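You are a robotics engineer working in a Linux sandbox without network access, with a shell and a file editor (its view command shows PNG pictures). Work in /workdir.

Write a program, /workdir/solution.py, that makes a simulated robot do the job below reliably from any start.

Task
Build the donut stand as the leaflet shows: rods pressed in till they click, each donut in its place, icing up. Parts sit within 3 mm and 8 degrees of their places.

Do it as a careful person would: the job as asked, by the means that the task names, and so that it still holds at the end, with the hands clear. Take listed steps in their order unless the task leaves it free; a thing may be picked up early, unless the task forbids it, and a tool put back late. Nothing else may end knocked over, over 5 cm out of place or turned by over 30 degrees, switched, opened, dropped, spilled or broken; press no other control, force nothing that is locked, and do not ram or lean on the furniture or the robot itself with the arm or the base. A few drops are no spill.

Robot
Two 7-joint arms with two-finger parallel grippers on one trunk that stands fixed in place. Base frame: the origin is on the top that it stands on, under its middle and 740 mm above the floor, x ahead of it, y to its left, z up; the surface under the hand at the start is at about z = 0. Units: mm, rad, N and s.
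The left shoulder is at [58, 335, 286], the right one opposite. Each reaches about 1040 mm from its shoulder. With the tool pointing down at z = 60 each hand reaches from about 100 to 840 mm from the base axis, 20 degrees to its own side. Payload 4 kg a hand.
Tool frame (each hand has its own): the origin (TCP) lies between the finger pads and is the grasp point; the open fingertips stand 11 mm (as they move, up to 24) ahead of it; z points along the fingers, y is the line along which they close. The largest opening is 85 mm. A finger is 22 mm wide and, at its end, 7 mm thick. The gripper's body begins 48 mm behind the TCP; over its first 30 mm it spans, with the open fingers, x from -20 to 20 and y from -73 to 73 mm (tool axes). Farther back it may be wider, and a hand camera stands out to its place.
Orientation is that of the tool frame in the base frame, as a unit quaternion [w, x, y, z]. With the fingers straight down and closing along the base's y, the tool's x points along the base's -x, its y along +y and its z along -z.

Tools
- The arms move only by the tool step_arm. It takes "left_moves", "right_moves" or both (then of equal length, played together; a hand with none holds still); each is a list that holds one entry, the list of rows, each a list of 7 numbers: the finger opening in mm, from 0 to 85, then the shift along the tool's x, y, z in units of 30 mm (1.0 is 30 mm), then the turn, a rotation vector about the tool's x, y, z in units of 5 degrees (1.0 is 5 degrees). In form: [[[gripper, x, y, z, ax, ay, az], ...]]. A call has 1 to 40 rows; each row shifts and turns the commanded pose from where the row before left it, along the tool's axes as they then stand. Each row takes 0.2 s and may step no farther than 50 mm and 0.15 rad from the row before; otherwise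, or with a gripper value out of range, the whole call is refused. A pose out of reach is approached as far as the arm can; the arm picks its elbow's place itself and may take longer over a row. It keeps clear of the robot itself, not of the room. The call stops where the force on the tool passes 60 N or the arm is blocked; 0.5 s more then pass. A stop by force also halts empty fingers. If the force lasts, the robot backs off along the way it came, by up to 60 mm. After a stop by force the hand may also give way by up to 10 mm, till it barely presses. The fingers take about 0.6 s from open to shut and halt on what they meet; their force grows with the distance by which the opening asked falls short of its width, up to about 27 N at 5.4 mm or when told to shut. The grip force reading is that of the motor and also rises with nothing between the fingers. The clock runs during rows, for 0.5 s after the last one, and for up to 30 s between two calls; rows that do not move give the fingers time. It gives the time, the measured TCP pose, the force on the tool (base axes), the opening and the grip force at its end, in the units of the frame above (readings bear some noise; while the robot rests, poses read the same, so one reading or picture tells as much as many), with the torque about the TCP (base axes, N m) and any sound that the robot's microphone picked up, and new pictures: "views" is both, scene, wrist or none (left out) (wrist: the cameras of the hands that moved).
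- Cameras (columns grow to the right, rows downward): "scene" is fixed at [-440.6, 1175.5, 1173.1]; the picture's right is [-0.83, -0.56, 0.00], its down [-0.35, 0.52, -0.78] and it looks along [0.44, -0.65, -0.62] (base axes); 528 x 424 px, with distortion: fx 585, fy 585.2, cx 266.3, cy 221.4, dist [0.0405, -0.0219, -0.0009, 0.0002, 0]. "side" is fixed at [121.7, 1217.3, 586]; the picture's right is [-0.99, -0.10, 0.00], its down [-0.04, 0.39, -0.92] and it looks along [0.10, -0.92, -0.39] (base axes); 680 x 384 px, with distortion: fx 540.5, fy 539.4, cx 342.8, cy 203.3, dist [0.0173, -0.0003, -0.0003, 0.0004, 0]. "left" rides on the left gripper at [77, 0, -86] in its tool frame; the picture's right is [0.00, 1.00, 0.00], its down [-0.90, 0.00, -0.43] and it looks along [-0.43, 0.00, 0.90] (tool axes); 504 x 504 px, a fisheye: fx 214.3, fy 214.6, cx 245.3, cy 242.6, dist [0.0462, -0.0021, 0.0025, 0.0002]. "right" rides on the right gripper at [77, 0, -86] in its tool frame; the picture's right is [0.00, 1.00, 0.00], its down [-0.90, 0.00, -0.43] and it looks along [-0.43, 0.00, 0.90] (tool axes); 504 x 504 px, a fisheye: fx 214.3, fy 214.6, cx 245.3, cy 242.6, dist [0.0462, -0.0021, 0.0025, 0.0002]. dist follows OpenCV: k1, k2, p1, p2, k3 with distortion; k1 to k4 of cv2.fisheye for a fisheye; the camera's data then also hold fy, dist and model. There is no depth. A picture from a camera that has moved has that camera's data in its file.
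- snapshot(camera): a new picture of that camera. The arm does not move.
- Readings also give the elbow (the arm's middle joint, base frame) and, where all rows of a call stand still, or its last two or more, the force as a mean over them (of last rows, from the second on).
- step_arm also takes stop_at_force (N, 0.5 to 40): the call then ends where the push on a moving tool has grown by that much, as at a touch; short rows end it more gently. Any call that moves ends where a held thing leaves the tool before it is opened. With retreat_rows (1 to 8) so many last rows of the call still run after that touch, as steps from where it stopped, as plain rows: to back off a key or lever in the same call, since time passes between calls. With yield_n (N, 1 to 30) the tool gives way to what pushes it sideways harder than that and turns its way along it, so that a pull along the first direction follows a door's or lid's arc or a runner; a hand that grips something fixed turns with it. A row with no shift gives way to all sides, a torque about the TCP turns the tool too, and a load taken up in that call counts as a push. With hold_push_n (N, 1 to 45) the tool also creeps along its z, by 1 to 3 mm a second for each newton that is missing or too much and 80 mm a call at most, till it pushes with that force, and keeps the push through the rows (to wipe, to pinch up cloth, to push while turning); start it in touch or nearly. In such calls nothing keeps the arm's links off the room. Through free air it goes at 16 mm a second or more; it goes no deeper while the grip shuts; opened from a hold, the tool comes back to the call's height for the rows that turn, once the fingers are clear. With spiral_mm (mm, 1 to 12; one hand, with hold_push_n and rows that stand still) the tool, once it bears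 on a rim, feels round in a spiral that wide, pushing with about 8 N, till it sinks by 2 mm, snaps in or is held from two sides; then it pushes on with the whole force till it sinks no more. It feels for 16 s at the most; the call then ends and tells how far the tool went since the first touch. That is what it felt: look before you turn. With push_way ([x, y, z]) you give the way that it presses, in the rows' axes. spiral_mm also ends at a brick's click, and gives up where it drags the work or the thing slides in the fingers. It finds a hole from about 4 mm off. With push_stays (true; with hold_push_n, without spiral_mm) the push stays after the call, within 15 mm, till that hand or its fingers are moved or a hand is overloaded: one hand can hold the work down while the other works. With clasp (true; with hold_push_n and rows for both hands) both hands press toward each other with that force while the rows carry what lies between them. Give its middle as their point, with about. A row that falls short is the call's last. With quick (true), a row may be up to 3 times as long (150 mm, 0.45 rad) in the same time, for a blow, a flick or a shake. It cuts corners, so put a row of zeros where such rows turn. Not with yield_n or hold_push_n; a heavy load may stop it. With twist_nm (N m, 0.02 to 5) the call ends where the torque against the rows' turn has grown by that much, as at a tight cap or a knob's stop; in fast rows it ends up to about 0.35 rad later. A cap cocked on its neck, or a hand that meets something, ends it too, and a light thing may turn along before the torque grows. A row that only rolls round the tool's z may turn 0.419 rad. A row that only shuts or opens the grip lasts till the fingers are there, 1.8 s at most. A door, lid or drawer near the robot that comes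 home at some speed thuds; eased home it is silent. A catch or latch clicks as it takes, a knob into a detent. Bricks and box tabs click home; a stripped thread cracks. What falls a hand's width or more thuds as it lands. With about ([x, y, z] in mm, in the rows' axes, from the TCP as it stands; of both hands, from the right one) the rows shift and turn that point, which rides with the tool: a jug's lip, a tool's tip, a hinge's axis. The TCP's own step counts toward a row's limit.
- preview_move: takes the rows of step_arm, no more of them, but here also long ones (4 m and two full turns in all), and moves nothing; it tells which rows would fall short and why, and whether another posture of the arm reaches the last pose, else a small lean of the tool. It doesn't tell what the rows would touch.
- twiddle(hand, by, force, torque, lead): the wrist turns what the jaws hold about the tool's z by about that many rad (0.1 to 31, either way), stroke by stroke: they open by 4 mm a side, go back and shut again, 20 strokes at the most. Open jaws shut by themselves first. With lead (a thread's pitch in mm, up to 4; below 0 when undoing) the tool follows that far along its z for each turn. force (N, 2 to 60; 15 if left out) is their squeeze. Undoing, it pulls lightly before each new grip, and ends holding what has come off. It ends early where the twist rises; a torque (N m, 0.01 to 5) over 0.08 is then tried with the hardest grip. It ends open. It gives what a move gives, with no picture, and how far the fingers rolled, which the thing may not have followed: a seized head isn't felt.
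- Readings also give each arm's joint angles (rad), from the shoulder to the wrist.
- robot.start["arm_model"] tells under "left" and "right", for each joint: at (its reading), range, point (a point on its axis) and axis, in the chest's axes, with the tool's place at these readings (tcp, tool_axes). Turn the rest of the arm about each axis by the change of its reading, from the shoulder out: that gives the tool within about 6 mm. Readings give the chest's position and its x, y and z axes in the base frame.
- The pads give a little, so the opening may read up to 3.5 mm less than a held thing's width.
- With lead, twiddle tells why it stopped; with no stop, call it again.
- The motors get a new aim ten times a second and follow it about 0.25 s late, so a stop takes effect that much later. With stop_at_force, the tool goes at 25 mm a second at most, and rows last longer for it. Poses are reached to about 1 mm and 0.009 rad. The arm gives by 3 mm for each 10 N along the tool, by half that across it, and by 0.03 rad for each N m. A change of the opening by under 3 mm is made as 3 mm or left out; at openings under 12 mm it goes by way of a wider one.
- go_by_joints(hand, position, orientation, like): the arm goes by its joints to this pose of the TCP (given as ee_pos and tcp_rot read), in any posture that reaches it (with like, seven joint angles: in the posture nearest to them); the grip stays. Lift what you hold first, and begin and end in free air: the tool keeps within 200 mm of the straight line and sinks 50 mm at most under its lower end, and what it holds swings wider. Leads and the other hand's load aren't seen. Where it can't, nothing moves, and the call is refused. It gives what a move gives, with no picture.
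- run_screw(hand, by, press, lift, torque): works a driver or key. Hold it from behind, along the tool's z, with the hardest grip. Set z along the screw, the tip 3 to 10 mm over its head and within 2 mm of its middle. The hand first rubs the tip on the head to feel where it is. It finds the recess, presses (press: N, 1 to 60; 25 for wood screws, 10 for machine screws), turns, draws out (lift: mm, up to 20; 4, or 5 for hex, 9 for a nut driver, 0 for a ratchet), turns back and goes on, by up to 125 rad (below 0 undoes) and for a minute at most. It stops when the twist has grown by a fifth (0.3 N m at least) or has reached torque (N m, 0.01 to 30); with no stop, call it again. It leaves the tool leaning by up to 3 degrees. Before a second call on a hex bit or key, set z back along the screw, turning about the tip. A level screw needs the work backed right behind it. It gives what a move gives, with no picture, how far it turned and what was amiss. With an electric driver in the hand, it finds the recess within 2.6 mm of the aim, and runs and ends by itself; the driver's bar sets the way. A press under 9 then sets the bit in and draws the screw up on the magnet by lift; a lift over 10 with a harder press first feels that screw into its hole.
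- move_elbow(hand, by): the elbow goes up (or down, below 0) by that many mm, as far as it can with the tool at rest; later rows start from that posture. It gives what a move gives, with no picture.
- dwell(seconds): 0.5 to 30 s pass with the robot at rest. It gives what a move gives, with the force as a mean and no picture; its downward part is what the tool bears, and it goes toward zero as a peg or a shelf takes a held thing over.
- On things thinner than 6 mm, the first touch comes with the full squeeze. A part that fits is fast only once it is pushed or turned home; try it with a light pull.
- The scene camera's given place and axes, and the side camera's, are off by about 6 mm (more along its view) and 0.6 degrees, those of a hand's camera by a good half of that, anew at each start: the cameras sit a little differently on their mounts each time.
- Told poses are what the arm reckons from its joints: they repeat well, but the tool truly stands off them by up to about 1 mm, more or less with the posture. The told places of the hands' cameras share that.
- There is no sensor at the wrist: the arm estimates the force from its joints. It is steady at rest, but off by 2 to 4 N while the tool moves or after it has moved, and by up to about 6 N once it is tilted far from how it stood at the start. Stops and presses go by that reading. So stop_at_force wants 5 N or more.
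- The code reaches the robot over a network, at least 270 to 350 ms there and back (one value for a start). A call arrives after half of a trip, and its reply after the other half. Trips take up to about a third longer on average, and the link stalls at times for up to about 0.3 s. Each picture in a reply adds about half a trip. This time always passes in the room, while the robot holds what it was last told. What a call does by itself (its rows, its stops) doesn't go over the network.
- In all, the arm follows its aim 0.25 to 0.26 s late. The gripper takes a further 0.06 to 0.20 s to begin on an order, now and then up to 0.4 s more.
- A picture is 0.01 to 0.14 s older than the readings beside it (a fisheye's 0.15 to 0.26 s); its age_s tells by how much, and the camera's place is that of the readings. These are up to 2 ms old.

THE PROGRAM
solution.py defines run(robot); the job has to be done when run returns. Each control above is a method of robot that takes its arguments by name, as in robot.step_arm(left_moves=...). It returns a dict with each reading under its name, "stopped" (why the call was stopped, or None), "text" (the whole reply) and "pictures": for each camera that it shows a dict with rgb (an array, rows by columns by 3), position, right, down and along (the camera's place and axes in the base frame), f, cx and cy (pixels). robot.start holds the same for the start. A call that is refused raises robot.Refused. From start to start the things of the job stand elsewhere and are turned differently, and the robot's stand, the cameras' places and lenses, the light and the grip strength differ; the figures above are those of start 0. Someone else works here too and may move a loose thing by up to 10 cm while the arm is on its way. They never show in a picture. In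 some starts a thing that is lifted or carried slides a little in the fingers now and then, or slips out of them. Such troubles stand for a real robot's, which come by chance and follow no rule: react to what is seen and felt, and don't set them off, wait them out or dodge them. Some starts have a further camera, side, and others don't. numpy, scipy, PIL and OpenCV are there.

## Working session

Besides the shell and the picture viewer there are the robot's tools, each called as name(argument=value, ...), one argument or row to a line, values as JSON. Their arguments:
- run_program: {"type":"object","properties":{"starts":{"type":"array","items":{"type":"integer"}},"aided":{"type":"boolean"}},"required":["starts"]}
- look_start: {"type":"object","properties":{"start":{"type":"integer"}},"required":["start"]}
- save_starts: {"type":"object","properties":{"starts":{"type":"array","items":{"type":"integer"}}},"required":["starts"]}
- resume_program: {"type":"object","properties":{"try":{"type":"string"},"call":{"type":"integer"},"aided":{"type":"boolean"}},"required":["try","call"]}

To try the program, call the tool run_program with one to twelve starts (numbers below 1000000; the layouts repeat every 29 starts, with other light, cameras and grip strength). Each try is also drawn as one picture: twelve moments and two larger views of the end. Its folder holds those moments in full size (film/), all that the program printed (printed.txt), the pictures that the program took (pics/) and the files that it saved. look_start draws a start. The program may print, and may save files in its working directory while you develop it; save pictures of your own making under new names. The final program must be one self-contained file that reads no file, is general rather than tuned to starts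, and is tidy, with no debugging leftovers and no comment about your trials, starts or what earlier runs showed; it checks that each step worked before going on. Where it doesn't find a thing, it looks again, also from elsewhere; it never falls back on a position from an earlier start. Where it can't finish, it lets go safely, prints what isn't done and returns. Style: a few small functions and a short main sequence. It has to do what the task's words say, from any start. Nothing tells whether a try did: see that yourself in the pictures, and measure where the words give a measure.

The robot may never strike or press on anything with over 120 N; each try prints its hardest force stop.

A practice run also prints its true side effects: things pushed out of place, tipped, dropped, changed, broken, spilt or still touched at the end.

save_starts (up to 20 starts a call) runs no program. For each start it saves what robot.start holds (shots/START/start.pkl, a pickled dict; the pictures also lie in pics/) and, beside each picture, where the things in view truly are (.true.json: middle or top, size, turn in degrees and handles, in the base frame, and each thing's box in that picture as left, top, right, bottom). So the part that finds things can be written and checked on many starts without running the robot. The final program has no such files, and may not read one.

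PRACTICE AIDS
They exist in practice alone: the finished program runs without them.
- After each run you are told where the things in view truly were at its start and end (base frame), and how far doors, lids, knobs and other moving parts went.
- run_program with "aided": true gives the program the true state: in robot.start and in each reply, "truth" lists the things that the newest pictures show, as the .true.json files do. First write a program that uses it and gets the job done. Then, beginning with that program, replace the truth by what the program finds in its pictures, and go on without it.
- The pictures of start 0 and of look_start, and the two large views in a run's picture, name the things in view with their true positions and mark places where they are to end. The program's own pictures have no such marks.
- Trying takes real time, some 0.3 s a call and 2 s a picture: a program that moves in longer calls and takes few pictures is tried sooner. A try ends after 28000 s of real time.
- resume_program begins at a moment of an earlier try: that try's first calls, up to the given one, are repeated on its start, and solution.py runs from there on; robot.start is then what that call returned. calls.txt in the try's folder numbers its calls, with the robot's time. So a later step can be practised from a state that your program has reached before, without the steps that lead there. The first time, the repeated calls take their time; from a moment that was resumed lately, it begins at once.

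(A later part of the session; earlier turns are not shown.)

```bash
cd /workdir && cat src/p8*.py
```

```text
# ---------------------------------------------------------------- taking a part


@dataclass
class Load:
    """A part in a hand, and the heading from which it was taken; its foot lies at inside, in the tool frame."""
    arm: Arm
    part: Part
    grasp: Grasp
    heading: float
    inside: np.ndarray
    way: Approach = None

    def foot(self):
        return self.arm.point + self.arm.turn.apply(self.inside)

    def found_at(self, foot):
        self.inside = self.arm.turn.inv().apply(foot - self.arm.point)

    def bring(self, foot, stride=40, **feel):
        """Moves the foot to a point, from where the readings put it now."""
        return self.arm.move(self.arm.aim + foot - self.foot(), stride, **feel)

    def sightings(self):
        """Where a donut shows between the fingers."""
        if self.part.kind != 'donut':
            return []
        return [place for _, place in spot_rings(self.arm.look(), self.part.name, self.foot() + 21 * UP, 10)]

    def is_there(self):
        """A donut is held so lightly that it may be seen where it is not felt."""
        return self.arm.holds() or bool(self.sightings())


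def ways_to(bench, part, holds, blocks):
    """Ways to get the fingers to a part, as cost, side, part, grasp and approach; little room costs."""
    return [(way.cost + hold.cost + 0.5 * (side != bench.busy), side, part, hold, way)
            for side, hold in itertools.product(SIGN, holds) for heading in hold.headings_at(part)
            if (way := approach(side, part, hold, heading, blocks))]


def options(bench, goal):
    """Ways to a part that suits the goal, by which the hand also has room to set it there."""
    parts, found = [part for part in bench.loose if part.name == goal.name], []
    if parts and parts[0].lying and goal.kind == 'rod':
        return ways_to(bench, parts[0], grasps(parts[0]), bench.blocks(parts[0]))
    for side, grasp in itertools.product(SIGN, grasps(parts[0]) if parts else []):
        settings = setting(bench, side, parts[0], goal, grasp)
        cost = grasp.cost + 0.3 * (side != bench.busy) + 0.5 * bench.setbacks[goal.name, side, grasp.pitch]
        for part in parts if settings else []:
            blocks, headings = bench.blocks(part), grasp.headings_at(part)
            for way in filter(None, (approach(side, part, grasp, heading, blocks) for heading in headings)):
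                onward = min(s.cost + turning_cost(part, way.heading, s.heading) for s in settings)
                found.append((cost + way.cost + onward, side, part, grasp, way))
    return [choice for choice in found if choice[0] < np.inf]


def measure_lean(picture, rod):
    """A rod that has been handled may lean in its hole."""
    score, top = spot_rod_top(picture, rod.along(1))
    note('lean', score, top - rod.along(1))
    if score < 0.5 or apart(top, rod.foot) > rod.height / 6.5:
        raise Trouble('it does not stand where it was sought')
    if apart(top, rod.foot) > 3:
        pivot = rod.foot + 8 * UP
        rod.axis = unit(top - pivot)
        rod.foot = pivot - 8 * rod.axis


def measure_ring(picture, part, reach):
    """Where a disc or donut is, within reach of where it is thought to be."""
    found = spot_rings(picture, part.name, part.foot + UP * min(part.height, 21), reach)
    if not found:
        raise Trouble('it is not where it should be')
    guess = Part(part.name, np.array([*found[0][1][:2], part.foot[2]]))
    pose, share = fit(picture, [(outline(guess, picture), None, 1)], [*guess.foot[:2], 0, guess.foot[2]],
                      [2, 2, 0.01, 0.3], (4, 2))
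    note('ring', found[0][0], guess.foot - part.foot, pose[[0, 1, 3]] - part.foot, share)
    return np.array([*pose[:2], part.foot[2]]) if share > 0.4 else guess.foot


def reach_round(arm, part, grasp, low, up):
    """Lowers the open fingers round the part; beside one that lies they feel for the ground. Gives their place."""
    arm.move(low + 55 * up)
    arm.move(low + 40 * up)
    if not arm.move(arm.aim + low + 8 * part.lying * up - arm.point, 10, stop_at_force=7):
        if not part.is_ring or arm.point[2] > low[2] + 6:
            raise Trouble('the fingers met something')
        arm.move(arm.point + 2 * UP)  # the tray's rim
    if part.lying and not arm.sink(15):
        growth = (fingertip(grasp.opening) - fingertip(grasp.width)) * arm.facing.apply(UP)[2]
        low = arm.point + (1 + growth) * UP
        arm.move(low)
    return low


def shut_gently(arm):
    """Shuts on a donut no farther than it takes to feel it."""
    for opening in (49, 47.5, 46):
        arm.grip(opening + 9, opening + 6, opening + 3, opening)
        felt = np.mean([arm.rest() for _ in range(4)])
        note('felt', opening, arm.width, felt)
        if felt > 0.7:
            break


def lift(load, way):
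    """Takes the load up to the way's top; a rod that leans is righted first, so that it does not jam in its hole."""
    arm, part = load.arm, load.part
    if part.kind == 'rod' and not part.lying and part.axis[2] < 1:
        arm.glide(part.foot + 8 * (part.axis - UP) - way.turn.apply(load.inside), way.turn)
    low = arm.aim
    arm.move(low + 25 * UP, 8)
    if arm.force[2] < -6.5:
        arm.move(low, 8)
        arm.grip(load.grasp.opening)
        raise Trouble('something heavy hangs on it')
    arm.move(low + way.clear - way.low)
    arm.move(way.top)


def close_on(bench, arm, part, grasp, way, look=False):
    """Shuts the fingers on the part, if asked only after a look at it, and lifts it."""
    (low, turn), up = grasp.pose(part, way.heading), UP if part.lying else part.axis
    arm.face(turn)
    low = reach_round(arm, part, grasp, low, up)
    if look and apart(measure_ring(bench.look(arm, part), part, 15), part.foot) > 4:
        raise Trouble('it is not between the fingers')
    if part.kind == 'donut':
        shut_gently(arm)
    else:
        arm.grip(max(0, grasp.width - 11) if part.lying else 0)  # the tips grow toward the ground as they shut
        arm.rest()
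    note('grip', arm.width, arm.squeeze, arm.point - low)
    if not arm.holds() or not -12 < arm.width - grasp.width < 3:
        arm.grip(grasp.opening)
        raise Trouble('the fingers missed it')
    foot = low - (turn * grasp.turn.inv()).apply(grasp.offset)
    arm.load = Load(arm, part, grasp, way.heading, arm.turn.inv().apply(foot - arm.point) * [1, 0, 1])
    bench.loose.remove(part)
    lift(arm.load, way)


def go_over(bench, choices):
    """Brings an open hand over a part by the cheapest choice that the arm can do; gives arm, part, grasp and way."""
    for _, side, part, grasp, way in sorted(choices, key=lambda choice: choice[0])[:6]:
        note('take', part.name, side, grasp.pitch, grasp.width, way.heading, way.cost)
        arm = bench.use(side)
        arm.grip(grasp.opening)
        if way.reached_by(arm):
            return arm, part, grasp, way
    raise Trouble('it is not to be seen, or no hand has room at it')


def present(arm, inside, heading, pitch):
    """Takes a hand to its own side of the robot's front, to pass a level rod; gives where it is to go from there."""
    aside = np.array([0.0, SIGN[arm.side], 0.0])
    turn = Rot.from_euler('x', -90 * aside[1], degrees=True) * attitude(heading, pitch)
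    point = np.array([430.0, 0.0, 310.0]) - turn.apply(inside)
    if not arm.jump(point + 90 * aside, turn, [point - 70 * aside]):
        raise Trouble('the hands do not get together')
    return point


def change_hands(bench, grasp, inside):
    """The other hand shuts on the rod; then the first lets go and draws back."""
    rod, giver, taker = bench.load.part, bench.load.arm, bench.arms[OTHER[bench.busy]]
    taker.grip(0)
    taker.rest()
    note('passed', taker.width, taker.squeeze, taker.force, giver.force)
    if not taker.holds():
        raise Trouble('the other hand missed it')
    taker.load, bench.busy = Load(taker, bench.in_rack(rod.name), grasp, 0, inside), taker.side
    giver.grip(40)
    giver.move(giver.aim - 80 * giver.facing.apply(UP))
    taker.move(taker.aim + [0, 100 * SIGN[taker.side], 0])
    giver.park()
    taker.face(attitude(180))


def hand_over(bench):
    """Passes a rod to the other hand, which feels for its free end and takes it there, crosswise to the first."""
    load, giver, taker = bench.load, bench.load.arm, bench.arms[OTHER[bench.busy]]
    giver.withdraw()
    taker.grip(0)
    out, ready = np.array([0.0, SIGN[taker.side], 0.0]), present(taker, 50 * UP, 180, 0)
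    giver.move(present(giver, load.inside, out[1] * (-90 if load.grasp.pitch > 0 else 90), load.grasp.pitch))
    taker.move(ready)
    if taker.move(ready - 55 * out, CREEP, stop_at_force=TOUCH):
        raise Trouble('its end is not felt')
    pads = giver.point + giver.turn.apply([[x, 0, fingertip(8)] for x in (-11, 11)])
    touch, depth = taker.point, min(40, ((taker.point - pads) @ out).min() - fingertip(0) - 4)
    note('felt end', (touch - load.foot()) @ out - 24, depth)
    taker.move(touch + 4 * out)
    taker.grip(30)
    taker.move(touch - depth * out, 10, stop_at_force=TOUCH)
    grasp = end_grasp(load.part, (touch - taker.point) @ out)
    change_hands(bench, grasp, grasp.offset)


def turn_round(bench, rod):
    """Draws a rod out of its bush; the other hand takes it by the middle, and hands it back the other way round."""
    bench.update(rod)
    close_on(bench, *go_over(bench, ways_to(bench, rod, [end_grasp(rod, 28)], bench.blocks(rod))))
    load, taker, half = bench.load, bench.arms[OTHER[bench.busy]], rod.height / 2
    load.arm.withdraw()
    taker.grip(36)
    ready = present(taker, 10 * UP, 90 * SIGN[taker.side], 90)
    load.arm.move(present(load.arm, load.inside - half * UP, 180, 0))
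    taker.move(ready, 10, stop_at_force=TOUCH)
    change_hands(bench, Grasp(-90, np.array([-10, 0, half]), 8, 30), np.array([-half, 0, 10]))
    hand_over(bench)


def take(bench, goal):
    """Picks up a part for a goal; a rod that lies is passed on, till a hand that can set it holds it by its end."""
    arm, part, grasp, way = go_over(bench, options(bench, goal))
    bench.setbacks[part.name, arm.side, grasp.pitch] += 2 * part.lying  # another attempt is to use another hold
    arm.move(way.low + 70 * UP)
    if part.is_ring:
        part.foot = measure_ring(bench.look(arm, part), part, 25)
    elif part.racked and not bench.measure('rack', bench.look(arm)):
        raise Trouble('the rack is not where it was')
    if part.kind == 'rod' and not part.lying and bench.setbacks[part.name]:
        measure_lean(arm.look(), part)
    close_on(bench, arm, part, grasp, way, look=part.is_ring)
    if part.kind == 'rod' and part.lying:
        hand_over(bench)
        if all(way.cost > 0.8 for way in setting(bench, bench.busy, bench.load.part, goal, bench.load.grasp)):
            hand_over(bench)


# ---------------------------------------------------------------- setting a part

# where to try for a hole, in turn, with x along the hand's heading
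TRIES = sorted(np.vstack([[0, 0, 0], field(-2.6, 2.6, -2.6, 2.6, 1.29)]), key=lambda p: np.hypot(p[0], 1.3 * p[1]))[:22]


def touch_down(load, spot):
    """Touches a rod down on a level spot, to learn how far it stands out of the fingers."""
    load.bring(spot + 28 * UP)
    if load.bring(spot - 22 * UP, CREEP, stop_at_force=TOUCH):
        raise Trouble('the rod does not touch down')
    note('touch', load.foot() - spot, load.arm.force)
    load.found_at(np.array([*load.foot()[:2], spot[2]]))
    load.bring(spot + 4 * UP)


def measure_foot(load):
    """Looks at a held rod's foot against the white base."""
    picture, (x, y, z) = load.arm.look(), load.foot()
    pose, share = fit(picture, [(outline(Part(load.part.name, load.foot()), picture), BLUE, 1)], [x, y, 0, z],
                      [2, 2, 0.01, 0.01], (4, 4, 2))
    note('foot', spin(-heading_of(load.arm.turn)).apply(pose[[0, 1, 3]] - [x, y, z]), share)
    if share > 0.5:
        load.found_at(pose[[0, 1, 3]])


def thread(load, mouth, depth, above=12):
    """Lowers the foot through the mouth; where it lands on the rim, lifts it and tries a little aside.

    Tells whether it then came to bear on something, short of the depth."""
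    arm = load.arm
    for offset in TRIES:
        spot = mouth + spin(heading_of(arm.facing)).apply(offset)
        load.bring(spot + above * UP)
        free = load.bring(spot - 5 * UP, CREEP, stop_at_force=TOUCH) and arm.sink(depth - 5)
        sunk = mouth[2] - load.foot()[2]
        note('tried', offset, spin(-heading_of(arm.facing)).apply(load.foot() - mouth), depth, arm.force)
        if free or sunk > 6:
            return not free
        above = 4 - sunk
        arm.move(arm.aim + 4 * UP)
    raise Trouble('it does not go in')


def release(load):
    load.arm.grip(load.grasp.opening)
    load.arm.move(load.arm.aim + 15 * UP, 8)


def set_rod(load, goal, mouth):
    """Presses it down till it clicks; if that takes much, it slides up in the fingers till the palm bears on it."""
    arm = load.arm
    touch_down(load, mouth + arm.facing.apply([0, 15, 0]))
    measure_foot(load)
    arm.clicks = 0
    thread(load, mouth, BASE_TOP - SEAT + 3, above=4)
    if not arm.clicks and load.foot()[2] > SEAT + 3.5:
        raise Trouble('it jams in the bush')
    with contextlib.suppress(Trouble):
        while not arm.clicks and arm.force[2] < 50 and arm.point[2] + 48 > goal.height:
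            arm.move(arm.aim - 3 * UP)
    note('pressed', arm.point, arm.force)
    arm.move(arm.point)


def set_ring(load, goal, mouth):
    """Leads it down its rod."""
    arm = load.arm
    ahead = spin(heading_of(arm.turn)).apply([1, 0, 0])
    for place in load.sightings()[:1]:
        note('sighted', (place - load.foot()) @ ahead)
        load.found_at(load.foot() + 0.5 * ((place - load.foot()) @ ahead) * ahead)
    level = (load.way.low - load.grasp.offset)[2] + (0.5 if goal.kind == 'disc' else 1.5)
    thread(load, mouth, mouth[2] - level)
    for _ in range(3):
        if load.foot()[2] > level + 4:
            note('bound', load.foot()[2] - level, arm.force)
            arm.sink(arm.aim[2] - arm.point[2] + load.foot()[2] - level)


def set_on(load, goal, mouth):
    """Lowers a finial onto its rod, or the sign into the slot, till it rests; it may have slid up in the fingers."""
    if not thread(load, mouth, mouth[2] - goal.foot[2] + 10):
        raise Trouble('it does not come to rest in its place')


def is_felt(bench, part):
    """Whether a pinch finds the sign, or a finial's flat figure, which it also turns true to the base."""
    flat = part.figure() if part.kind == 'finial' else part
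    arm, _, pinch, way = go_over(bench, ways_to(bench, flat, grasps(flat), bench.blocks(part)))
    if not arm.move(way.low, 10, stop_at_force=7):
        raise Trouble('the fingers met something')
    arm.grip(0)
    note('pinch', arm.width, arm.squeeze, arm.force)
    there = max(0.8, pinch.width - 4) < arm.width < pinch.width + 6
    arm.grip(pinch.opening)
    way.leave(arm)
    return there


def carry(bench, goal, grasp):
    """Brings the load above its goal; gives the way by which it is to go down."""
    load = bench.load
    ways = setting(bench, load.arm.side, load.part, goal, grasp)
    costs = [way.cost + turning_cost(load.part, load.heading, way.heading) for way in ways]
    for k in np.argsort(costs)[:5]:
        note('set', ways[k].heading, costs[k])
        load.way = ways[k]
        if costs[k] < np.inf and load.way.reached_by(load.arm):
            return load.way
    raise Trouble('its place is out of reach')


def build_in(bench, place):
    """Carries the load to its place, measures the base once more, and sets it there."""
    load, goal = bench.load, bench.goal(bench.load.part.name, place)
    level = max((part.along(1)[2] for part in bench.pile(goal.foot)), default=BASE_TOP)
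    setter = set_ring if goal.is_ring else set_rod if goal.kind == 'rod' else set_on
    try:
        carry(bench, goal, load.grasp)
        load.bring(np.array([*goal.foot[:2], level + (55 if level == BASE_TOP else 35)]))
        bench.measure('base', bench.look(load.arm).behind([Part(goal.name, load.foot(), goal.yaw)]))
        goal = bench.goal(goal.name, place)
        load.arm.face(load.grasp.pose(goal, load.way.heading)[1])
        setter(load, goal, np.array([*goal.foot[:2], level]))
    except Slipped:
        if goal.kind == 'rod' or apart(load.foot(), goal.foot) > 8:
            raise
        print(f'The {goal.name} slipped above its place.')
    release(load)
    check(bench, goal, load.arm, load.way)


def is_seen(picture, ring, below):
    """Whether a ring shows in its place; as white icing may glare, it is enough if it hides the ring below."""
    def shows(part):
        return bool(spot_rings(picture, part.name, part.foot + min(part.height, 21) * UP, 8))

    return shows(ring) or (ring.name == 'vanilla' and not shows(below))


def check(bench, part, arm, way):
    """Counts the part as built in, if a ring is then seen in its place, a rod has clicked, or the others are felt."""
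    arm.move(np.array([*arm.aim[:2], way.clear[2]]))
    pile = bench.pile(part.foot)
    bench.built.append(part)
    bench.measure('base', bench.look(arm), least=3)
    seen = part.is_ring and is_seen(arm.look(), part, pile[-1])
    way.leave(arm)
    if not (seen if part.is_ring else arm.clicks if part.kind == 'rod' else is_felt(bench, part)):
        bench.built.remove(part)
        raise Silent('it did not click') if part.kind == 'rod' else Trouble('it is not in its place')
```

```bash
cd /workdir && grep -n "trophy" runs/067_start181/log.txt | cut -c1-200; cat runs/067_start181/printed.txt | tail -20 | cut -c1-200; n=$(grep -n "take trophy" runs/067_start181/log.txt | head -1 | cut -d: -f1); sed -n "$n,+62p" runs/067_start181/log.txt | cut -c1-130
```

```text
929:#735 t1410 STEP 17 trophy middle
930:#735 t1410 take trophy left 0 23 180 0.57
967:#765 t1463 take trophy left 0 3 0 0.46
The rose slipped above its place.
The sign (slot): forced drop.
The donut stand is built.
#735 t1410 take trophy left 0 23 180 0.57
#736 t1412  . step l 202.9 -44.8 316.2 F 0.2 -0.3 -0.3 w 36.70 0.10 1.3 0.2 -0.0 1.7 0.1 1.2 0.6 e701 
#737 t1415  . go_b l 246.4 -217.2 273.2 F -1.9 -0.6 1.0 w 36.70 0.00 1.2 0.7 -0.0 1.0 0.0 1.5 0.6 e612 
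#738 t1415  . preview every row is in reach
#739 t1417  . step l 262.3 -262.3 127.9 F -1.3 -1.2 0.6 w 36.70 0.10 1.2 0.9 -0.0 1.0 0.0 1.2 0.6 e545 
#740 t1418  . step l 262.2 -261.8 117.2 F -0.2 -1.0 0.0 w 36.70 0.10 1.2 0.9 -0.0 1.0 0.0 1.2 0.6 e542 
#741 t1418 picture 101
#741 t1418 rack [0.31 -0.54 0.05] 1.00
#742 t1420  . step l 262.1 -261.7 117.4 F -0.1 -1.0 -0.2 w 36.70 0.10 1.2 0.9 -0.0 1.0 0.0 1.2 0.6 e542 
#743 t1421  . step l 262.4 -262.5 103.5 F 0.5 -2.3 -0.8 w 36.70 0.10 1.2 0.9 -0.0 1.0 0.0 1.2 0.6 e537 
#744 t1422  . step l 261.9 -262.8 88.5 F 0.2 -1.5 -0.4 w 36.70 0.00 1.2 0.9 -0.0 1.1 0.0 1.1 0.6 e531 
#745 t1424  . step l 262.4 -261.9 46.4 F 0.5 -0.2 -0.5 w 36.70 0.10 1.2 1.0 -0.0 1.1 0.0 1.0 0.6 e513 
#746 t1426  . step l 262.4 -262.0 46.6 F 0.7 -0.4 -0.1 w 22.60 37.10 1.2 1.0 -0.0 1.1 0.0 1.0 0.6 e514 
#747 t1428  . dwel l 262.4 -261.9 46.6 F 0.8 -0.4 0.0 w 22.60 36.90 1.2 1.0 -0.0 1.1 0.0 1.0 0.6 e514 
#747 t1428 grip 22.60 36.90 [0.21 0.60 -0.94]
#748 t1429  . step l 262.2 -262.0 72.0 F 0.4 -1.7 -0.7 w 22.60 36.90 1.2 1.0 -0.0 1.1 0.0 1.1 0.6 e525 
#749 t1430  . step l 262.8 -261.5 126.0 F -0.5 -1.8 -0.1 w 22.60 36.70 1.2 0.9 -0.0 1.0 0.0 1.2 0.6 e545 
#750 t1433  . step l 246.5 -216.9 272.7 F 1.1 -0.6 -0.1 w 22.60 36.50 1.2 0.7 -0.1 1.0 0.0 1.5 0.6 e612 
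#750 t1433 set 180 0.69
#751 t1442  . go_b l 239.1 43.4 299.0 F 0.3 -2.6 -0.6 w 22.60 36.90 1.0 0.1 0.0 1.8 0.0 1.3 -2.2 e705 
#752 t1442  . preview every row is in reach
#753 t1444  . step l 238.9 43.1 253.7 F 0.4 -1.3 1.7 w 22.60 36.90 1.0 0.1 0.0 1.9 -0.0 1.1 -2.2 e703 
#754 t1446  . step l 239.4 42.4 223.1 F -0.6 -0.7 0.1 w 22.60 36.90 1.0 0.2 0.0 2.0 -0.0 1.0 -2.2 e700 
#755 t1446 picture 102
#755 t1446 base [-0.31 0.20 0.00] 0.98
#756 t1447  . step l 239.2 42.5 223.0 F -0.6 -0.6 0.1 w 22.60 37.10 1.0 0.2 0.0 2.0 -0.0 1.0 -2.2 e700 
#757 t1448  . step l 237.7 43.2 198.4 F -1.1 -0.6 1.6 w 22.60 36.80 1.0 0.2 0.0 2.0 -0.0 0.9 -2.2 e698 
#758 t1452  . step l 238.1 42.6 181.8 F 0.2 -0.2 1.4 w 22.60 36.90 1.0 0.2 0.0 2.0 -0.0 0.9 -2.2 e695 
#759 t1456  . step l 238.2 42.7 173.7 F 0.5 0.5 0.9 w 22.60 36.50 1.0 0.2 0.0 2.1 -0.0 0.8 -2.2 e694 stopped in row 11 (left hand)
#759 t1456 tried [0.00 0.00 0.00] [0.13 -0.11 -12.90] 23.00 [0.50 0.50 0.90]
#760 t1457  . step l 238.2 42.7 173.6 F 0.6 0.5 0.4 w 36.70 0.10 1.0 0.2 0.0 2.1 -0.0 0.8 -2.2 e694 
#761 t1458  . step l 238.1 43.1 188.8 F -1.2 -0.2 -0.1 w 36.70 0.10 1.0 0.2 0.0 2.0 -0.0 0.9 -2.2 e696 
#762 t1460  . step l 237.8 42.9 254.4 F 0.0 -0.9 0.3 w 36.70 0.00 1.0 0.1 0.0 1.9 0.0 1.1 -2.2 e703 
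#763 t1460 picture 103
#763 t1460 base [-0.06 0.01 -0.03] 0.99
#764 t1462  . step l 237.8 43.0 254.2 F 0.0 -0.7 0.2 w 36.70 0.10 1.0 0.1 0.0 1.9 0.0 1.1 -2.2 e703 
#765 t1463  . step l 238.1 43.9 300.4 F -0.3 -1.3 -0.4 w 36.70 0.10 1.0 0.1 0.0 1.8 0.0 1.3 -2.2 e705 
#765 t1463 take trophy left 0 3 0 0.46
#766 t1464  . step l 238.0 43.8 300.0 F -0.1 -1.3 -0.4 w 36.70 0.00 1.0 0.1 0.0 1.8 0.0 1.3 -2.2 e705 
#767 t1474  . go_b l 233.6 44.4 343.3 F -1.8 -0.9 0.8 w 36.70 0.00 1.0 -0.0 -0.2 1.8 0.1 1.3 0.8 e706 
#768 t1474  . preview every row is in reach
#769 t1476  . step l 233.7 44.7 296.7 F -1.9 -0.8 -0.4 w 36.70 0.10 1.0 0.0 -0.2 1.9 0.1 1.1 0.7 e707 
#770 t1480  . step l 234.5 44.9 217.6 F 0.5 -1.8 0.6 w 36.70 0.10 1.0 0.1 -0.2 2.1 0.2 0.9 0.7 e704 
#771 t1482  . step l 236.1 44.3 217.9 F 3.4 -3.4 -0.3 w 1.20 29.50 1.0 0.1 -0.2 2.1 0.2 0.8 0.6 e705 
#771 t1482 pinch 1.20 29.50 [3.40 -3.40 -0.30]
#772 t1484  . step l 236.1 44.5 217.7 F -0.9 -1.9 -0.4 w 36.70 0.10 1.0 0.1 -0.2 2.1 0.2 0.8 0.6 e705 
#773 t1485  . step l 234.1 45.1 297.2 F 0.0 1.6 0.5 w 36.70 0.00 0.9 0.0 -0.2 1.9 0.1 1.1 0.7 e707 
#774 t1486  . step l 233.7 45.5 343.2 F -0.3 -1.2 -0.1 w 36.70 0.00 0.9 -0.0 -0.2 1.8 0.1 1.3 0.8 e706 
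#774 t1486 STEP 18 sign slot
#774 t1486 take sign left -20 6 180 0.46
#775 t1488  . step l 233.7 45.1 342.6 F -0.2 -1.0 -0.1 w 16.00 0.20 0.9 -0.0 -0.2 1.8 0.1 1.3 0.8 e706 
#776 t1492  . go_b l 223.9 -217.7 323.2 F -2.8 0.9 -0.8 w 16.00 0.00 1.6 0.5 0.7 1.3 -0.6 1.3 1.1 e655 
#777 t1492  . preview every row is in reach
#778 t1494  . step l 224.4 -217.4 115.1 F -0.5 -0.9 -0.6 w 16.00 0.10 1.5 0.7 0.5 1.7 -0.9 0.8 1.4 e605 
#779 t1495  . step l 223.7 -217.1 125.2 F -1.0 -0.2 -1.2 w 16.00 0.10 1.5 0.7 0.6 1.7 -0.9 0.8 1.4 e610 
#780 t1495 picture 104
#780 t1495 rack [-0.49 0.41 0.04] 1.00
#781 t1497  . step l 223.9 -217.1 125.0 F -1.0 -0.2 -1.3 w 16.00 0.10 1.5 0.7 0.6 1.7 -0.9 0.8 1.4 e610 
#782 t1498  . step l 223.9 -217.0 110.1 F -1.4 -0.2 -0.4 w 16.00 0.00 1.5 0.7 0.5 1.7 -0.9 0.8 1.4 e604 
#783 t1499  . step l 224.0 -217.1 95.3 F -0.4 -0.5 -0.2 w 16.00 0.00 1.5 0.7 0.5 1.7 -0.9 0.7 1.4 e597 
#784 t1502  . step l 223.0 -216.6 55.1 F 0.0 0.1 -0.6 w 16.00 0.10 1.4 0.8 0.5 1.7 -1.0 0.7 1.5 e579 
#785 t1504  . step l 223.1 -216.5 55.0 F 0.0 0.1 -0.4 w 5.90 35.00 1.4 0.8 0.5 1.7 -1.0 0.7 1.5 e579 
#786 t1505  . dwel l 223.1 -216.5 55.0 F 0.1 0.1 -0.3 w 5.90 35.70 1.4 0.8 0.5 1.7 -1.0 0.7 1.5 e579 
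```

```bash
cd /workdir && cat src/p1*.py src/p9*.py
```

```text
"""Builds the donut stand: rods, discs, donuts, finials and sign, in the leaflet's order."""
import collections
import contextlib
import functools
import itertools
from dataclasses import dataclass

import cv2
import numpy as np
from scipy.optimize import least_squares
from scipy.spatial.transform import Rotation as Rot

# ---------------------------------------------------------------- the kit (mm, degrees)

UP = np.array([0.0, 0.0, 1.0])
BASE_TOP, RACK_TOP, TRAY_TOP = 24.0, 20.0, 5.0
BUSHES = {'left': (-95, 16), 'middle': (0, 16), 'right': (95, 16)}
SLOT = (0, -51.1)
PEGS = [(x, y, RACK_TOP) for step, y in ((75, 0), (70, -70)) for x in (-step, 0, step)]
SEAT = 8.0
CAP_DEPTH, FIGURE_LEAN = 13.0, 9.5
HALF_THICKNESS = {'rod': 4.0, 'finial': 11.5, 'sign': 3.0}

# name: kind, width, height, place in the rack
KIT = {
    'short rod': ('rod', 8, 100, (-70, 64, 4)),
    'medium rod': ('rod', 8, 126, (0, 64, 4)),
    'long rod': ('rod', 8, 152, (70, 64, 4)),
    'horseshoe': ('finial', 23, 65, (-70, -70, RACK_TOP)),
    'trophy': ('finial', 23, 65, (0, -70, RACK_TOP)),
    'rose': ('finial', 23, 65, (70, -70, RACK_TOP)),
    'sign': ('sign', 72, 37, (0, -120, 4)),
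    'disc': ('disc', 56, 11, None),
    'chocolate': ('donut', 54, 26, None),
    'strawberry': ('donut', 54, 26, None),
    'vanilla': ('donut', 54, 26, None),
    'dough': ('donut', 54, 26, None),  # any donut that lies icing down
}
STEPS = [
    ('medium rod', 'left'), ('long rod', 'middle'), ('short rod', 'right'),
    ('disc', 'left'), ('disc', 'middle'), ('disc', 'right'),
    ('strawberry', 'left'), ('chocolate', 'middle'), ('vanilla', 'right'),
    ('vanilla', 'left'), ('strawberry', 'middle'), ('chocolate', 'right'),
    ('chocolate', 'left'), ('vanilla', 'middle'), ('strawberry', 'middle'),
    ('rose', 'right'), ('horseshoe', 'left'), ('trophy', 'middle'),
    ('sign', 'slot'),
]


class Trouble(Exception):
    """A step did not go as it should."""


class Slipped(Trouble):
    """The load has left the fingers."""


class Silent(Trouble):
    """A rod has not clicked; only one of its two like ends does."""


class Part:
    """A part of the kit; foot is the middle of its underside, axis the way from there to its top."""

    def __init__(self, name, foot, yaw=0.0, axis=UP, racked=False):
        self.name, self.foot, self.yaw, self.axis, self.racked = name, foot, yaw, axis, racked
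        self.kind, self.width, self.height, self.home = KIT[name]
        self.is_ring, self.lying = self.kind in ('disc', 'donut'), axis[2] < 0.75

    def along(self, share):
        return self.foot + share * self.height * self.axis

    def axes(self, heading):
        """Its own axes, turned about its z by the heading."""
        tilt = np.arccos(self.axis[2]) * spin(bearing_of(self.axis)).apply([0, 1, 0])
        return Rot.from_rotvec(tilt) * spin(self.yaw + heading)

    def figure(self):
        """A standing finial, reckoned along its flat figure, which leans back."""
        axis = Rot.from_euler('xz', [-FIGURE_LEAN, self.yaw], degrees=True).apply(UP)
        return Part(self.name, self.foot + spin(self.yaw).apply([0, -6.7, 0]), self.yaw, axis)

    def blocks(self):
        """Upright rounded boxes round it: x, y, yaw, half length, half width, radius, top."""
        if self.axis[2] < 1:
            middle, top = self.along(0.5), max(self.foot[2], self.along(1)[2]) + 4
            return [(*middle[:2], bearing_of(self.axis), apart(self.foot, middle), 0, self.width / 2, top)]
        x, y, z = self.foot
        if self.kind == 'sign':
            return [(x, y, self.yaw, 36, 3, 0, z + self.height)]
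        if self.kind == 'finial':
            return [(x, y, 0, 0, 0, 11.5, z + 22), (x, y, self.yaw, 21, 7, 0, z + self.height)]
        if self.kind == 'donut':
            return [(x, y, 0, 0, 0, 27, z + 19), (x, y, 0, 0, 0, 21, z + self.height)]
        return [(x, y, 0, 0, 0, self.width / 2, z + self.height)]

    def shells(self):
        """Point sets whose convex hulls hold it."""
        for x, y, yaw, length, width, radius, top in self.blocks():
            rim = circle(radius + 2, 12) + np.sign(circle(1, 12)) * [length, width, 0]
            yield at((x, y, yaw), [*(rim + self.foot[2] * UP), *(rim + top * UP)])


def spin(yaw):
    return Rot.from_euler('z', yaw, degrees=True)


def at(frame, points):
    """Points given in a frame (x, y, yaw) on the table, in the robot's base frame."""
    return spin(frame[2]).apply(np.array(points, float)) + [frame[0], frame[1], 0]


def within(frame, points):
    """The reverse of at."""
    return spin(-frame[2]).apply(points - np.array([frame[0], frame[1], 0]))


def circle(radius, count=24):
    return radius * spin((np.arange(count)[:, None] + 0.5) * 360 / count).apply([1, 0, 0])


def bearing_of(way):
    return np.degrees(np.arctan2(way[1], way[0]))


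def unit(v):
    return v / np.linalg.norm(v, axis=-1, keepdims=True)


def apart(a, b):
    return float(np.hypot(a[0] - b[0], a[1] - b[1]))


# ---------------------------------------------------------------- making mishaps good


def put_down(bench, goal):
    """Sets the load down on level ground."""
    load = bench.load
    way = carry(bench, goal, load.grasp)
    load.arm.sink(way.clear[2] - way.low[2] + 6)
    release(load)
    way.leave(load.arm)


def stand_back(bench):
    """Sets the load down in its place in the rack, or a ring where it lay."""
    load, name = bench.load, bench.load.part.name
    home = bench.in_rack(name) if load.part.home else load.part
    way = carry(bench, home, load.grasp)
    if home.home:
        load.bring(home.foot + 60 * UP)
        bench.measure('rack', bench.look(load.arm))
        home = bench.in_rack(name)
    if home.kind == 'rod':
        touch_down(load, at(bench.rack, [home.home[0] + 16, home.home[1], RACK_TOP]))
    thread(load, home.foot + 12 * UP, 17 if home.home else 12, above=16)
    release(load)
    way.leave(load.arm)


def free_hand(bench):
    """Gets the working hand empty and above everything; a load that can't go back is let go where it touches down."""
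    arm = bench.arms[bench.busy]
    bench.mishap = arm.point
    try:
        bench.arms[OTHER[arm.side]].park()
        arm.rise()
        if arm.load:
            bench.setbacks[arm.load.part.name, arm.side, arm.load.grasp.pitch] += 1
            if arm.load.part.lying:
                put_down(bench, arm.load.part)
            else:
                stand_back(bench)
    except Trouble as trouble:
        print(f'Freeing the hand: {trouble}.')
        note('TROUBLE again', trouble)
        if arm.load:
            arm.sink(arm.load.foot()[2])
            release(arm.load)
        arm.rise()


def look_again(bench, name):
    """Finds the loose parts anew, and the base and the rack if they have been moved; gives the pictures."""
    for pictures in look_over(bench, bench.setbacks[name] // 2):
        for which, frame in (('base', bench.base), ('rack', bench.rack)):
            bench.measure(which, min(pictures, key=lambda picture: apart(picture.pose()[0], frame)), least=5)
        if take_stock(bench, pictures):
            break
    return pictures


def views_of(bench, spot):
    """Pictures of a spot from round about above it, or else from the robot's front; none if no hand gets there."""
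    def plan(side, middle, yaw, height):
        turn = attitude(yaw)
        points = middle + circle(90, 4) - turn.apply([77, 0, height])
        gap = min(gap_at(point, turn, 85, bench.blocks()) for point in points)
        return min(best_posture(side, points, turn)[1], (gap - 25) / 50) - height / 1000, turn, points

    sides = sorted(SIGN, key=lambda side: -SIGN[side] * spot[1])
    for shift, side in itertools.product((0, 70, 140), sides):
        middle = spot + shift * unit([400, 0, spot[2]] - spot)
        room, turn, points = max((plan(side, middle, yaw, height) for yaw in ALL_ROUND for height in (115, 165, 230)),
                                 key=lambda found: found[0])
        if room > -0.2 and bench.use(side).jump(aloft(side, points[0], turn, 290), turn, points):
            arm = bench.arms[side]
            pictures = [arm.look() for point in points if arm.move(point)]
            arm.rise()
            return pictures
    return []


def as_it_lies(bench, name, middle, turn):
    """A part that is not upright, from its middle and its turn; a sign that is nearly level lies flat."""
    (kind, _, height, _), (across, normal, axis) = KIT[name], turn.as_matrix().T
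    yaw = bearing_of(axis)
    if kind == 'sign' and abs(normal[2]) > 0.98 and middle[2] < bench.floor(middle) + 6:
        axis = unit(axis * [1, 1, 0])
    elif kind == 'sign':
        yaw += np.degrees(np.arctan(across[2] / (across @ np.cross(UP, axis))))
    return Part(name, middle - (11 if kind == 'finial' else height / 2) * axis, yaw, axis)


def pose_at(bench, name, spot, others):
    """The pose in which a part shows best about a spot, seen past the others: its score, middle and turn."""
    spot = np.array([*spot[:2], 20])
    views = [view.behind(others) for view in views_of(bench, spot)]
    return climb(views, name, climb(views, name, spot, 16)[1], 2) if views else (0, spot, spin(0))


def measure_stray(bench, name, spot):
    """The part as it lies or stands about a spot; None if it is not there, or is a rod in a hole."""
    home, (score, middle, turn) = bench.in_rack(name), pose_at(bench, name, spot, bench.parts_but(name))
    rise, yaw, is_home = turn.apply(UP)[2], bearing_of(turn.apply([1, 0, 0])), apart(middle, home.foot) < 7
    note('stray', name, score, middle, turn.apply(UP), yaw)
    standing = Part(name, np.array([*middle[:2], bench.floor(middle)]), yaw)
    if home.kind == 'rod' and abs(rise) > 0.75:
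        holes = [home.foot, *(at(bench.base, [*bush, 0]) for bush in BUSHES.values())]
        return standing if score > 0 and abs(rise) > 0.998 and all(apart(middle, hole) > 5 for hole in holes) else None
    if score < 0.15:
        return None
    if is_home and (abs(rise) > 0.75 if name == 'sign' else rise > 0.75 and np.cos(np.radians(yaw - home.yaw)) > 0.97):
        return home
    return as_it_lies(bench, name, middle, turn) if rise < 0.75 else standing


def find_stray(bench, pictures, goal):
    """Looks for a part that may have fallen, and works it free; a finial or the sign is also stood up."""
    now = [picture.behind(bench.parts_but(goal.name)) for picture in pictures]
    spots = [*spot_strays(now, bench.first_pictures, goal.name, bench.mishap)[:3], bench.mishap]
    part = next(filter(None, (measure_stray(bench, goal.name, spot) for spot in spots)), None)
    for turn in range(5):
        if not part or part.racked:
            return part
        bench.update(part)
        is_stuck = part.lying and turn == 0 and np.linalg.norm(bench.mishap - part.along(0.5)) < 80
        if not is_stuck and (part.kind == 'rod' or not part.lying) and options(bench, goal):
            return part
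        place = part.kind != 'rod' and not is_stuck and resting_place(bench, part)
        part = shift(bench, place) if place else shove(bench, part)
        part = measure_stray(bench, goal.name, part.along(0.2 if part.kind == 'finial' else 0.5))
    raise Trouble('it does not come free')


def resting_place(bench, part):
    """Where a stray can be stood, else laid so that it can; a finial that stands cramped is moved by its figure."""
    def cost(*stages):
        bench.update(stages[0])
        first = min((choice[0] for choice in options(bench, stages[1])), default=np.inf)
        return first + (cost(*stages[1:]) if len(stages) > 2 and first < np.inf else 0)

    def laid(spot, yaw):
        axis = spin(yaw).apply([1, 0, 0])
        return Part(name, spot + HALF_THICKNESS[part.kind] * UP - part.height / 2 * axis, yaw, axis)

    def stood(spot):
        return bench.in_rack(name) if name == 'sign' else Part(name, spot)

    name, spots = part.name, [*at(bench.rack, [[x, 45, RACK_TOP] for x in (-37, 37)])]
    spots += [np.mean(bench.tray, 0)] * (name != 'sign')  # the sign would not show on the tray
    direct = [(part, stood(spot)) for spot in spots if name != 'sign' or part.axis[2] in (0, 1)]
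    if name != 'sign' and not part.lying:
        direct = [(part.figure(), Part(name, spot, yaw).figure()) for spot in spots for yaw in (90, 180, 270)]
    detours = [(part, laid(spot, yaw), stood(spot)) for spot in spots for yaw in range(0, 360, 45) if part.lying]
    for routes in filter(None, (direct, detours)):
        least, route = min(((cost(*route), route) for route in routes), key=lambda found: found[0])
        bench.update(route[0])
        if least < np.inf:
            return route[1]
    return None


def shift(bench, goal):
    """Takes a stray and sets it down as the goal, which it gives back."""
    take(bench, goal)
    if goal.kind == 'finial' and not goal.lying:
        bench.load.grasp.slack = 34  # wide enough to let the figure out
    if goal.racked:
        stand_back(bench)
    else:
        put_down(bench, goal)
    return goal


def shoves(bench, part):
    """Where shut fingertips might be set, behind a part or on its back, with the push from there and its cost."""
    def gain(push):
        gaps = [clearance(body + share * push, blocks) for share in np.linspace(0, 1, 7)]
        room = np.mean([min(40, clearance(point[None], blocks)) for point in body + push])
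        return (room + 3 * (min(gaps) - gaps[0])) / 5 - np.linalg.norm(push) / 60

    blocks, body = bench.blocks(part), np.linspace(part.foot, part.along(1), 9)
    middle, half = part.along(0.17 if part.kind == 'finial' else 0.5), HALF_THICKNESS[part.kind]
    corners = np.vstack([body + part.axes(0).apply([0, side * part.width / 2, 0]) for side in (-1, 1)])
    leads, dragging = ((0, 0.4 * part.height), 1) if part.kind == 'rod' else ((0,), 7)
    for way in spin(bearing_of(part.axis) + 11.25).apply(circle(1, 16)):
        push, back = max((length * way for length in (45, 90, 135)), key=gain), ((middle - corners) @ way).max() + 15
        behind = middle - back * way
        behind[2] = max(corners[:, 2].min() - half, bench.floor(behind))
        if behind[2] < middle[2]:
            yield Part(part.name, behind + 10 * UP, bearing_of(way)), push, np.random.uniform(0, 2) - gain(push)
        for spot in middle + np.outer(leads, part.axis) * (way @ part.axis):
            yield Part(part.name, spot + half * UP, bearing_of(way)), push, dragging - gain(push)


def shove(bench, part):
    """Moves a part that lies too cramped to be taken toward open ground; gives it as it should lie now."""
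    tips = [Grasp(p, tip_offset(p, 0, 0, along), 0, 0, (0, 90, 180, 270), abs(p) / 40 + abs(along) / 3)
            for p, along in ((0, 0), (-20, 0), (20, 0), (-35, 0), (35, 0), (0, -9.5), (0, 9.5))]
    blocks, pushes, choices = bench.blocks(part), {}, []
    for start, push, cost in shoves(bench, part):
        pushes[start] = push
        for more, side, _, tip, way in ways_to(bench, start, tips, blocks):
            if all(gap_at(way.low + s * push, way.turn, 0, blocks, start.foot[0]) > 1 for s in (0.3, 0.6, 1)):
                choices.append((cost + more, side, start, tip, way))
    arm, start, _, way = go_over(bench, choices)
    if not (arm.sink(way.clear[2] - way.low[2] - 6) and arm.sink(14)):
        arm.move(arm.point - 1.5 * UP)
    before = arm.point
    arm.move(arm.aim + pushes[start], 4, stop_at_force=10)
    note('drag', pushes[start], arm.force, arm.point - way.low)
    moved = Part(part.name, part.foot + 0.7 * (arm.point - before), part.yaw, part.axis)
    arm.rise()
    return moved


def open_ground(bench, grasp, blocks):
    """A place for the ring in the hand, away from the blocks and best on the tray, where the hand has most room."""
    def merit(place):
        room = len(setting(bench, bench.busy, ring, place, grasp))
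        return room > 0, min(45, clearance(place.foot[None], blocks)), place.foot[2] == TRAY_TOP, room

    ring, spots = bench.load.part, [*bench.tray, *at(bench.rack, [[x, 60, RACK_TOP] for x in (-70, 0, 70)])]
    spots += [spot for spot in field(160, 400, -800, 600, 40) if clearance(spot[None], blocks) > 45
              and not any(bench.floor(spot + step) for step in circle(45, 8))]
    return max((Part(ring.name, spot) for spot in spots), key=merit)


def lift_out(bench, ring, lean):
    """Takes a ring that leans along its x, best across that, and lets go of it on open ground, where it falls flat."""
    holds = [Grasp(p, tip_offset(p, ring.width, above, along), ring.width, 16, (askew, askew + 180),
                   abs(p) / 60 + cost + 5 * lean ** 2 * np.sin(np.radians(askew)) + np.random.uniform(0, 0.3))
             for p in range(-45, 46, 9) for askew in range(0, 180, 20)
             for above, along, cost in ((3, 0, 0), (3, -6, 0.5), (3, 6, 0.5), (8, 0, 1))]
    close_on(bench, *go_over(bench, ways_to(bench, ring, holds, bench.blocks(ring))))
    bench.load.grasp.headings = ALL_ROUND
    place = open_ground(bench, bench.load.grasp, bench.blocks() + ring.blocks())
    put_down(bench, Part(ring.name, place.foot + 18 * UP))


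def turn_over(bench, donut):
    """Stands a donut on its rim on the tray, takes a new hold with the hand more upright, and tips it on from there."""
    take(bench, donut)
    load, arm, pitch = bench.load, bench.load.arm, bench.load.grasp.pitch
    middle = load.inside + load.grasp.turn.inv().apply(donut.height / 2 * UP)
    leaning, upright = (Grasp(p, [22, 0, 27] - attitude(0, p).apply(middle), donut.width, 13)
                        for p in (pitch + 90, pitch + 52))
    spot = open_ground(bench, upright, bench.blocks())
    leaning.headings = [way.heading for way in setting(bench, arm.side, donut, spot, upright)]
    way = carry(bench, spot, leaning)
    arm.move(way.low, 10)
    if not arm.rows_through([upright.pose(spot, way.heading)]):
        raise Trouble('there is no room to turn it over')
    arm.grip(leaning.opening)
    arm.glide(*upright.pose(spot, way.heading))
    shut_gently(arm)
    arm.move(arm.aim + 8 * UP)
    arm.glide(way.low + 8 * UP, way.turn)
    arm.move(way.low + 3 * UP)
    release(load)
    way.leave(arm)


def right_ring(bench, ring):
    """Looks closely at a ring that has moved, and rights it if need be; tells whether it was handled."""
    others = [part for part in bench.built + bench.rings(settled=True) if part.kind != 'disc' or ring.kind == 'disc']
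    score, middle, turn = pose_at(bench, ring.name, ring.foot, others)
    axis, floor = turn.apply(UP), bench.floor(middle)
    is_flat = abs(axis[2]) > 0.92 and middle[2] < floor + ring.height / 2 + 7
    is_plain = is_flat and floor != BASE_TOP and ring in bench.loose and apart(ring.foot, middle) < 12
    note('stray ring', ring.name, score, middle, axis, floor, is_flat, is_plain)
    if score < 0.2 or bench.pile(middle):
        return False
    if is_plain and ring.name != 'dough':
        bench.settled.append(ring.foot)
        return False
    if is_plain and floor == TRAY_TOP and options(bench, ring):
        turn_over(bench, ring)
    else:
        ring = Part(ring.name, np.array([*middle[:2], max(floor, middle[2] - 12)]), bearing_of(axis))
        bench.loose = [part for part in bench.loose if not part.is_ring or apart(part.foot, middle) > 20] + [ring]
        lift_out(bench, ring, np.hypot(*axis[:2]))
    return True


def right_rings(bench, pictures, name):
    """Sees to it that all discs and donuts lie flat and icing up; one that does not show so is sought in any pose."""
    earlier = [picture.behind(Part(name, spot) for spot in bench.tray) for picture in bench.first_pictures]
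    bench.settled = [spot for spot in bench.settled if apart(spot, bench.mishap) > 20]
    for _ in range(5):
        now = [picture.behind(part for part in bench.loose if part.is_ring) for picture in pictures]
        spots = [] if bench.is_complete() else spot_strays(now, earlier, name, bench.mishap)[:2]
        moved = sorted(bench.rings(settled=False), key=lambda ring: ring.name != 'dough')
        if not any(right_ring(bench, ring) for ring in [Part(name, spot) for spot in spots] + moved):
            return
        pictures = look_again(bench, name)


def make_good(bench, name, place):
    """Looks again after a mishap. A part that has not strayed is sought in the rack, a rod also loose in its bush."""
    pictures = look_again(bench, name)
    goal = bench.goal(name, place)
    if not goal.is_ring:
        in_bush = goal.kind == 'rod' and bench.setbacks[name] % 2 == 0
        bench.update(find_stray(bench, pictures, goal) or (goal if in_bush else bench.in_rack(name)))
    elif bench.setbacks[name] % 5 or not options(bench, goal):  # now and then, go on with another one
        right_rings(bench, pictures, name)


# ---------------------------------------------------------------- the job


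def do_step(bench, name, place):
    """Builds one part in; after a mishap it frees the hand, looks again and begins anew."""
    last = None
    for _ in range(10):
        try:
            if isinstance(last, Silent):
                turn_round(bench, bench.goal(name, place))
            else:
                if last:
                    make_good(bench, name, place)
                take(bench, bench.goal(name, place))
            return build_in(bench, place)
        except Trouble as trouble:
            last = trouble
            print(f'The {name} ({place}): {trouble}.')
            note('TROUBLE', trouble)
            bench.setbacks[name] += 1
            free_hand(bench)
    raise Trouble(f'the {name} could not be built in')


def run(robot):
    bench = Bench(robot)
    try:
        survey(bench)
        for name, place in STEPS:
            do_step(bench, name, place)
    except Trouble as trouble:
        print(f'Stopped: {trouble}. Not done:', ', '.join(f'{n} ({p})' for n, p in STEPS[len(bench.built):]))
    else:
        print('The donut stand is built.')
    for arm in bench.arms.values():
        arm.park()
```

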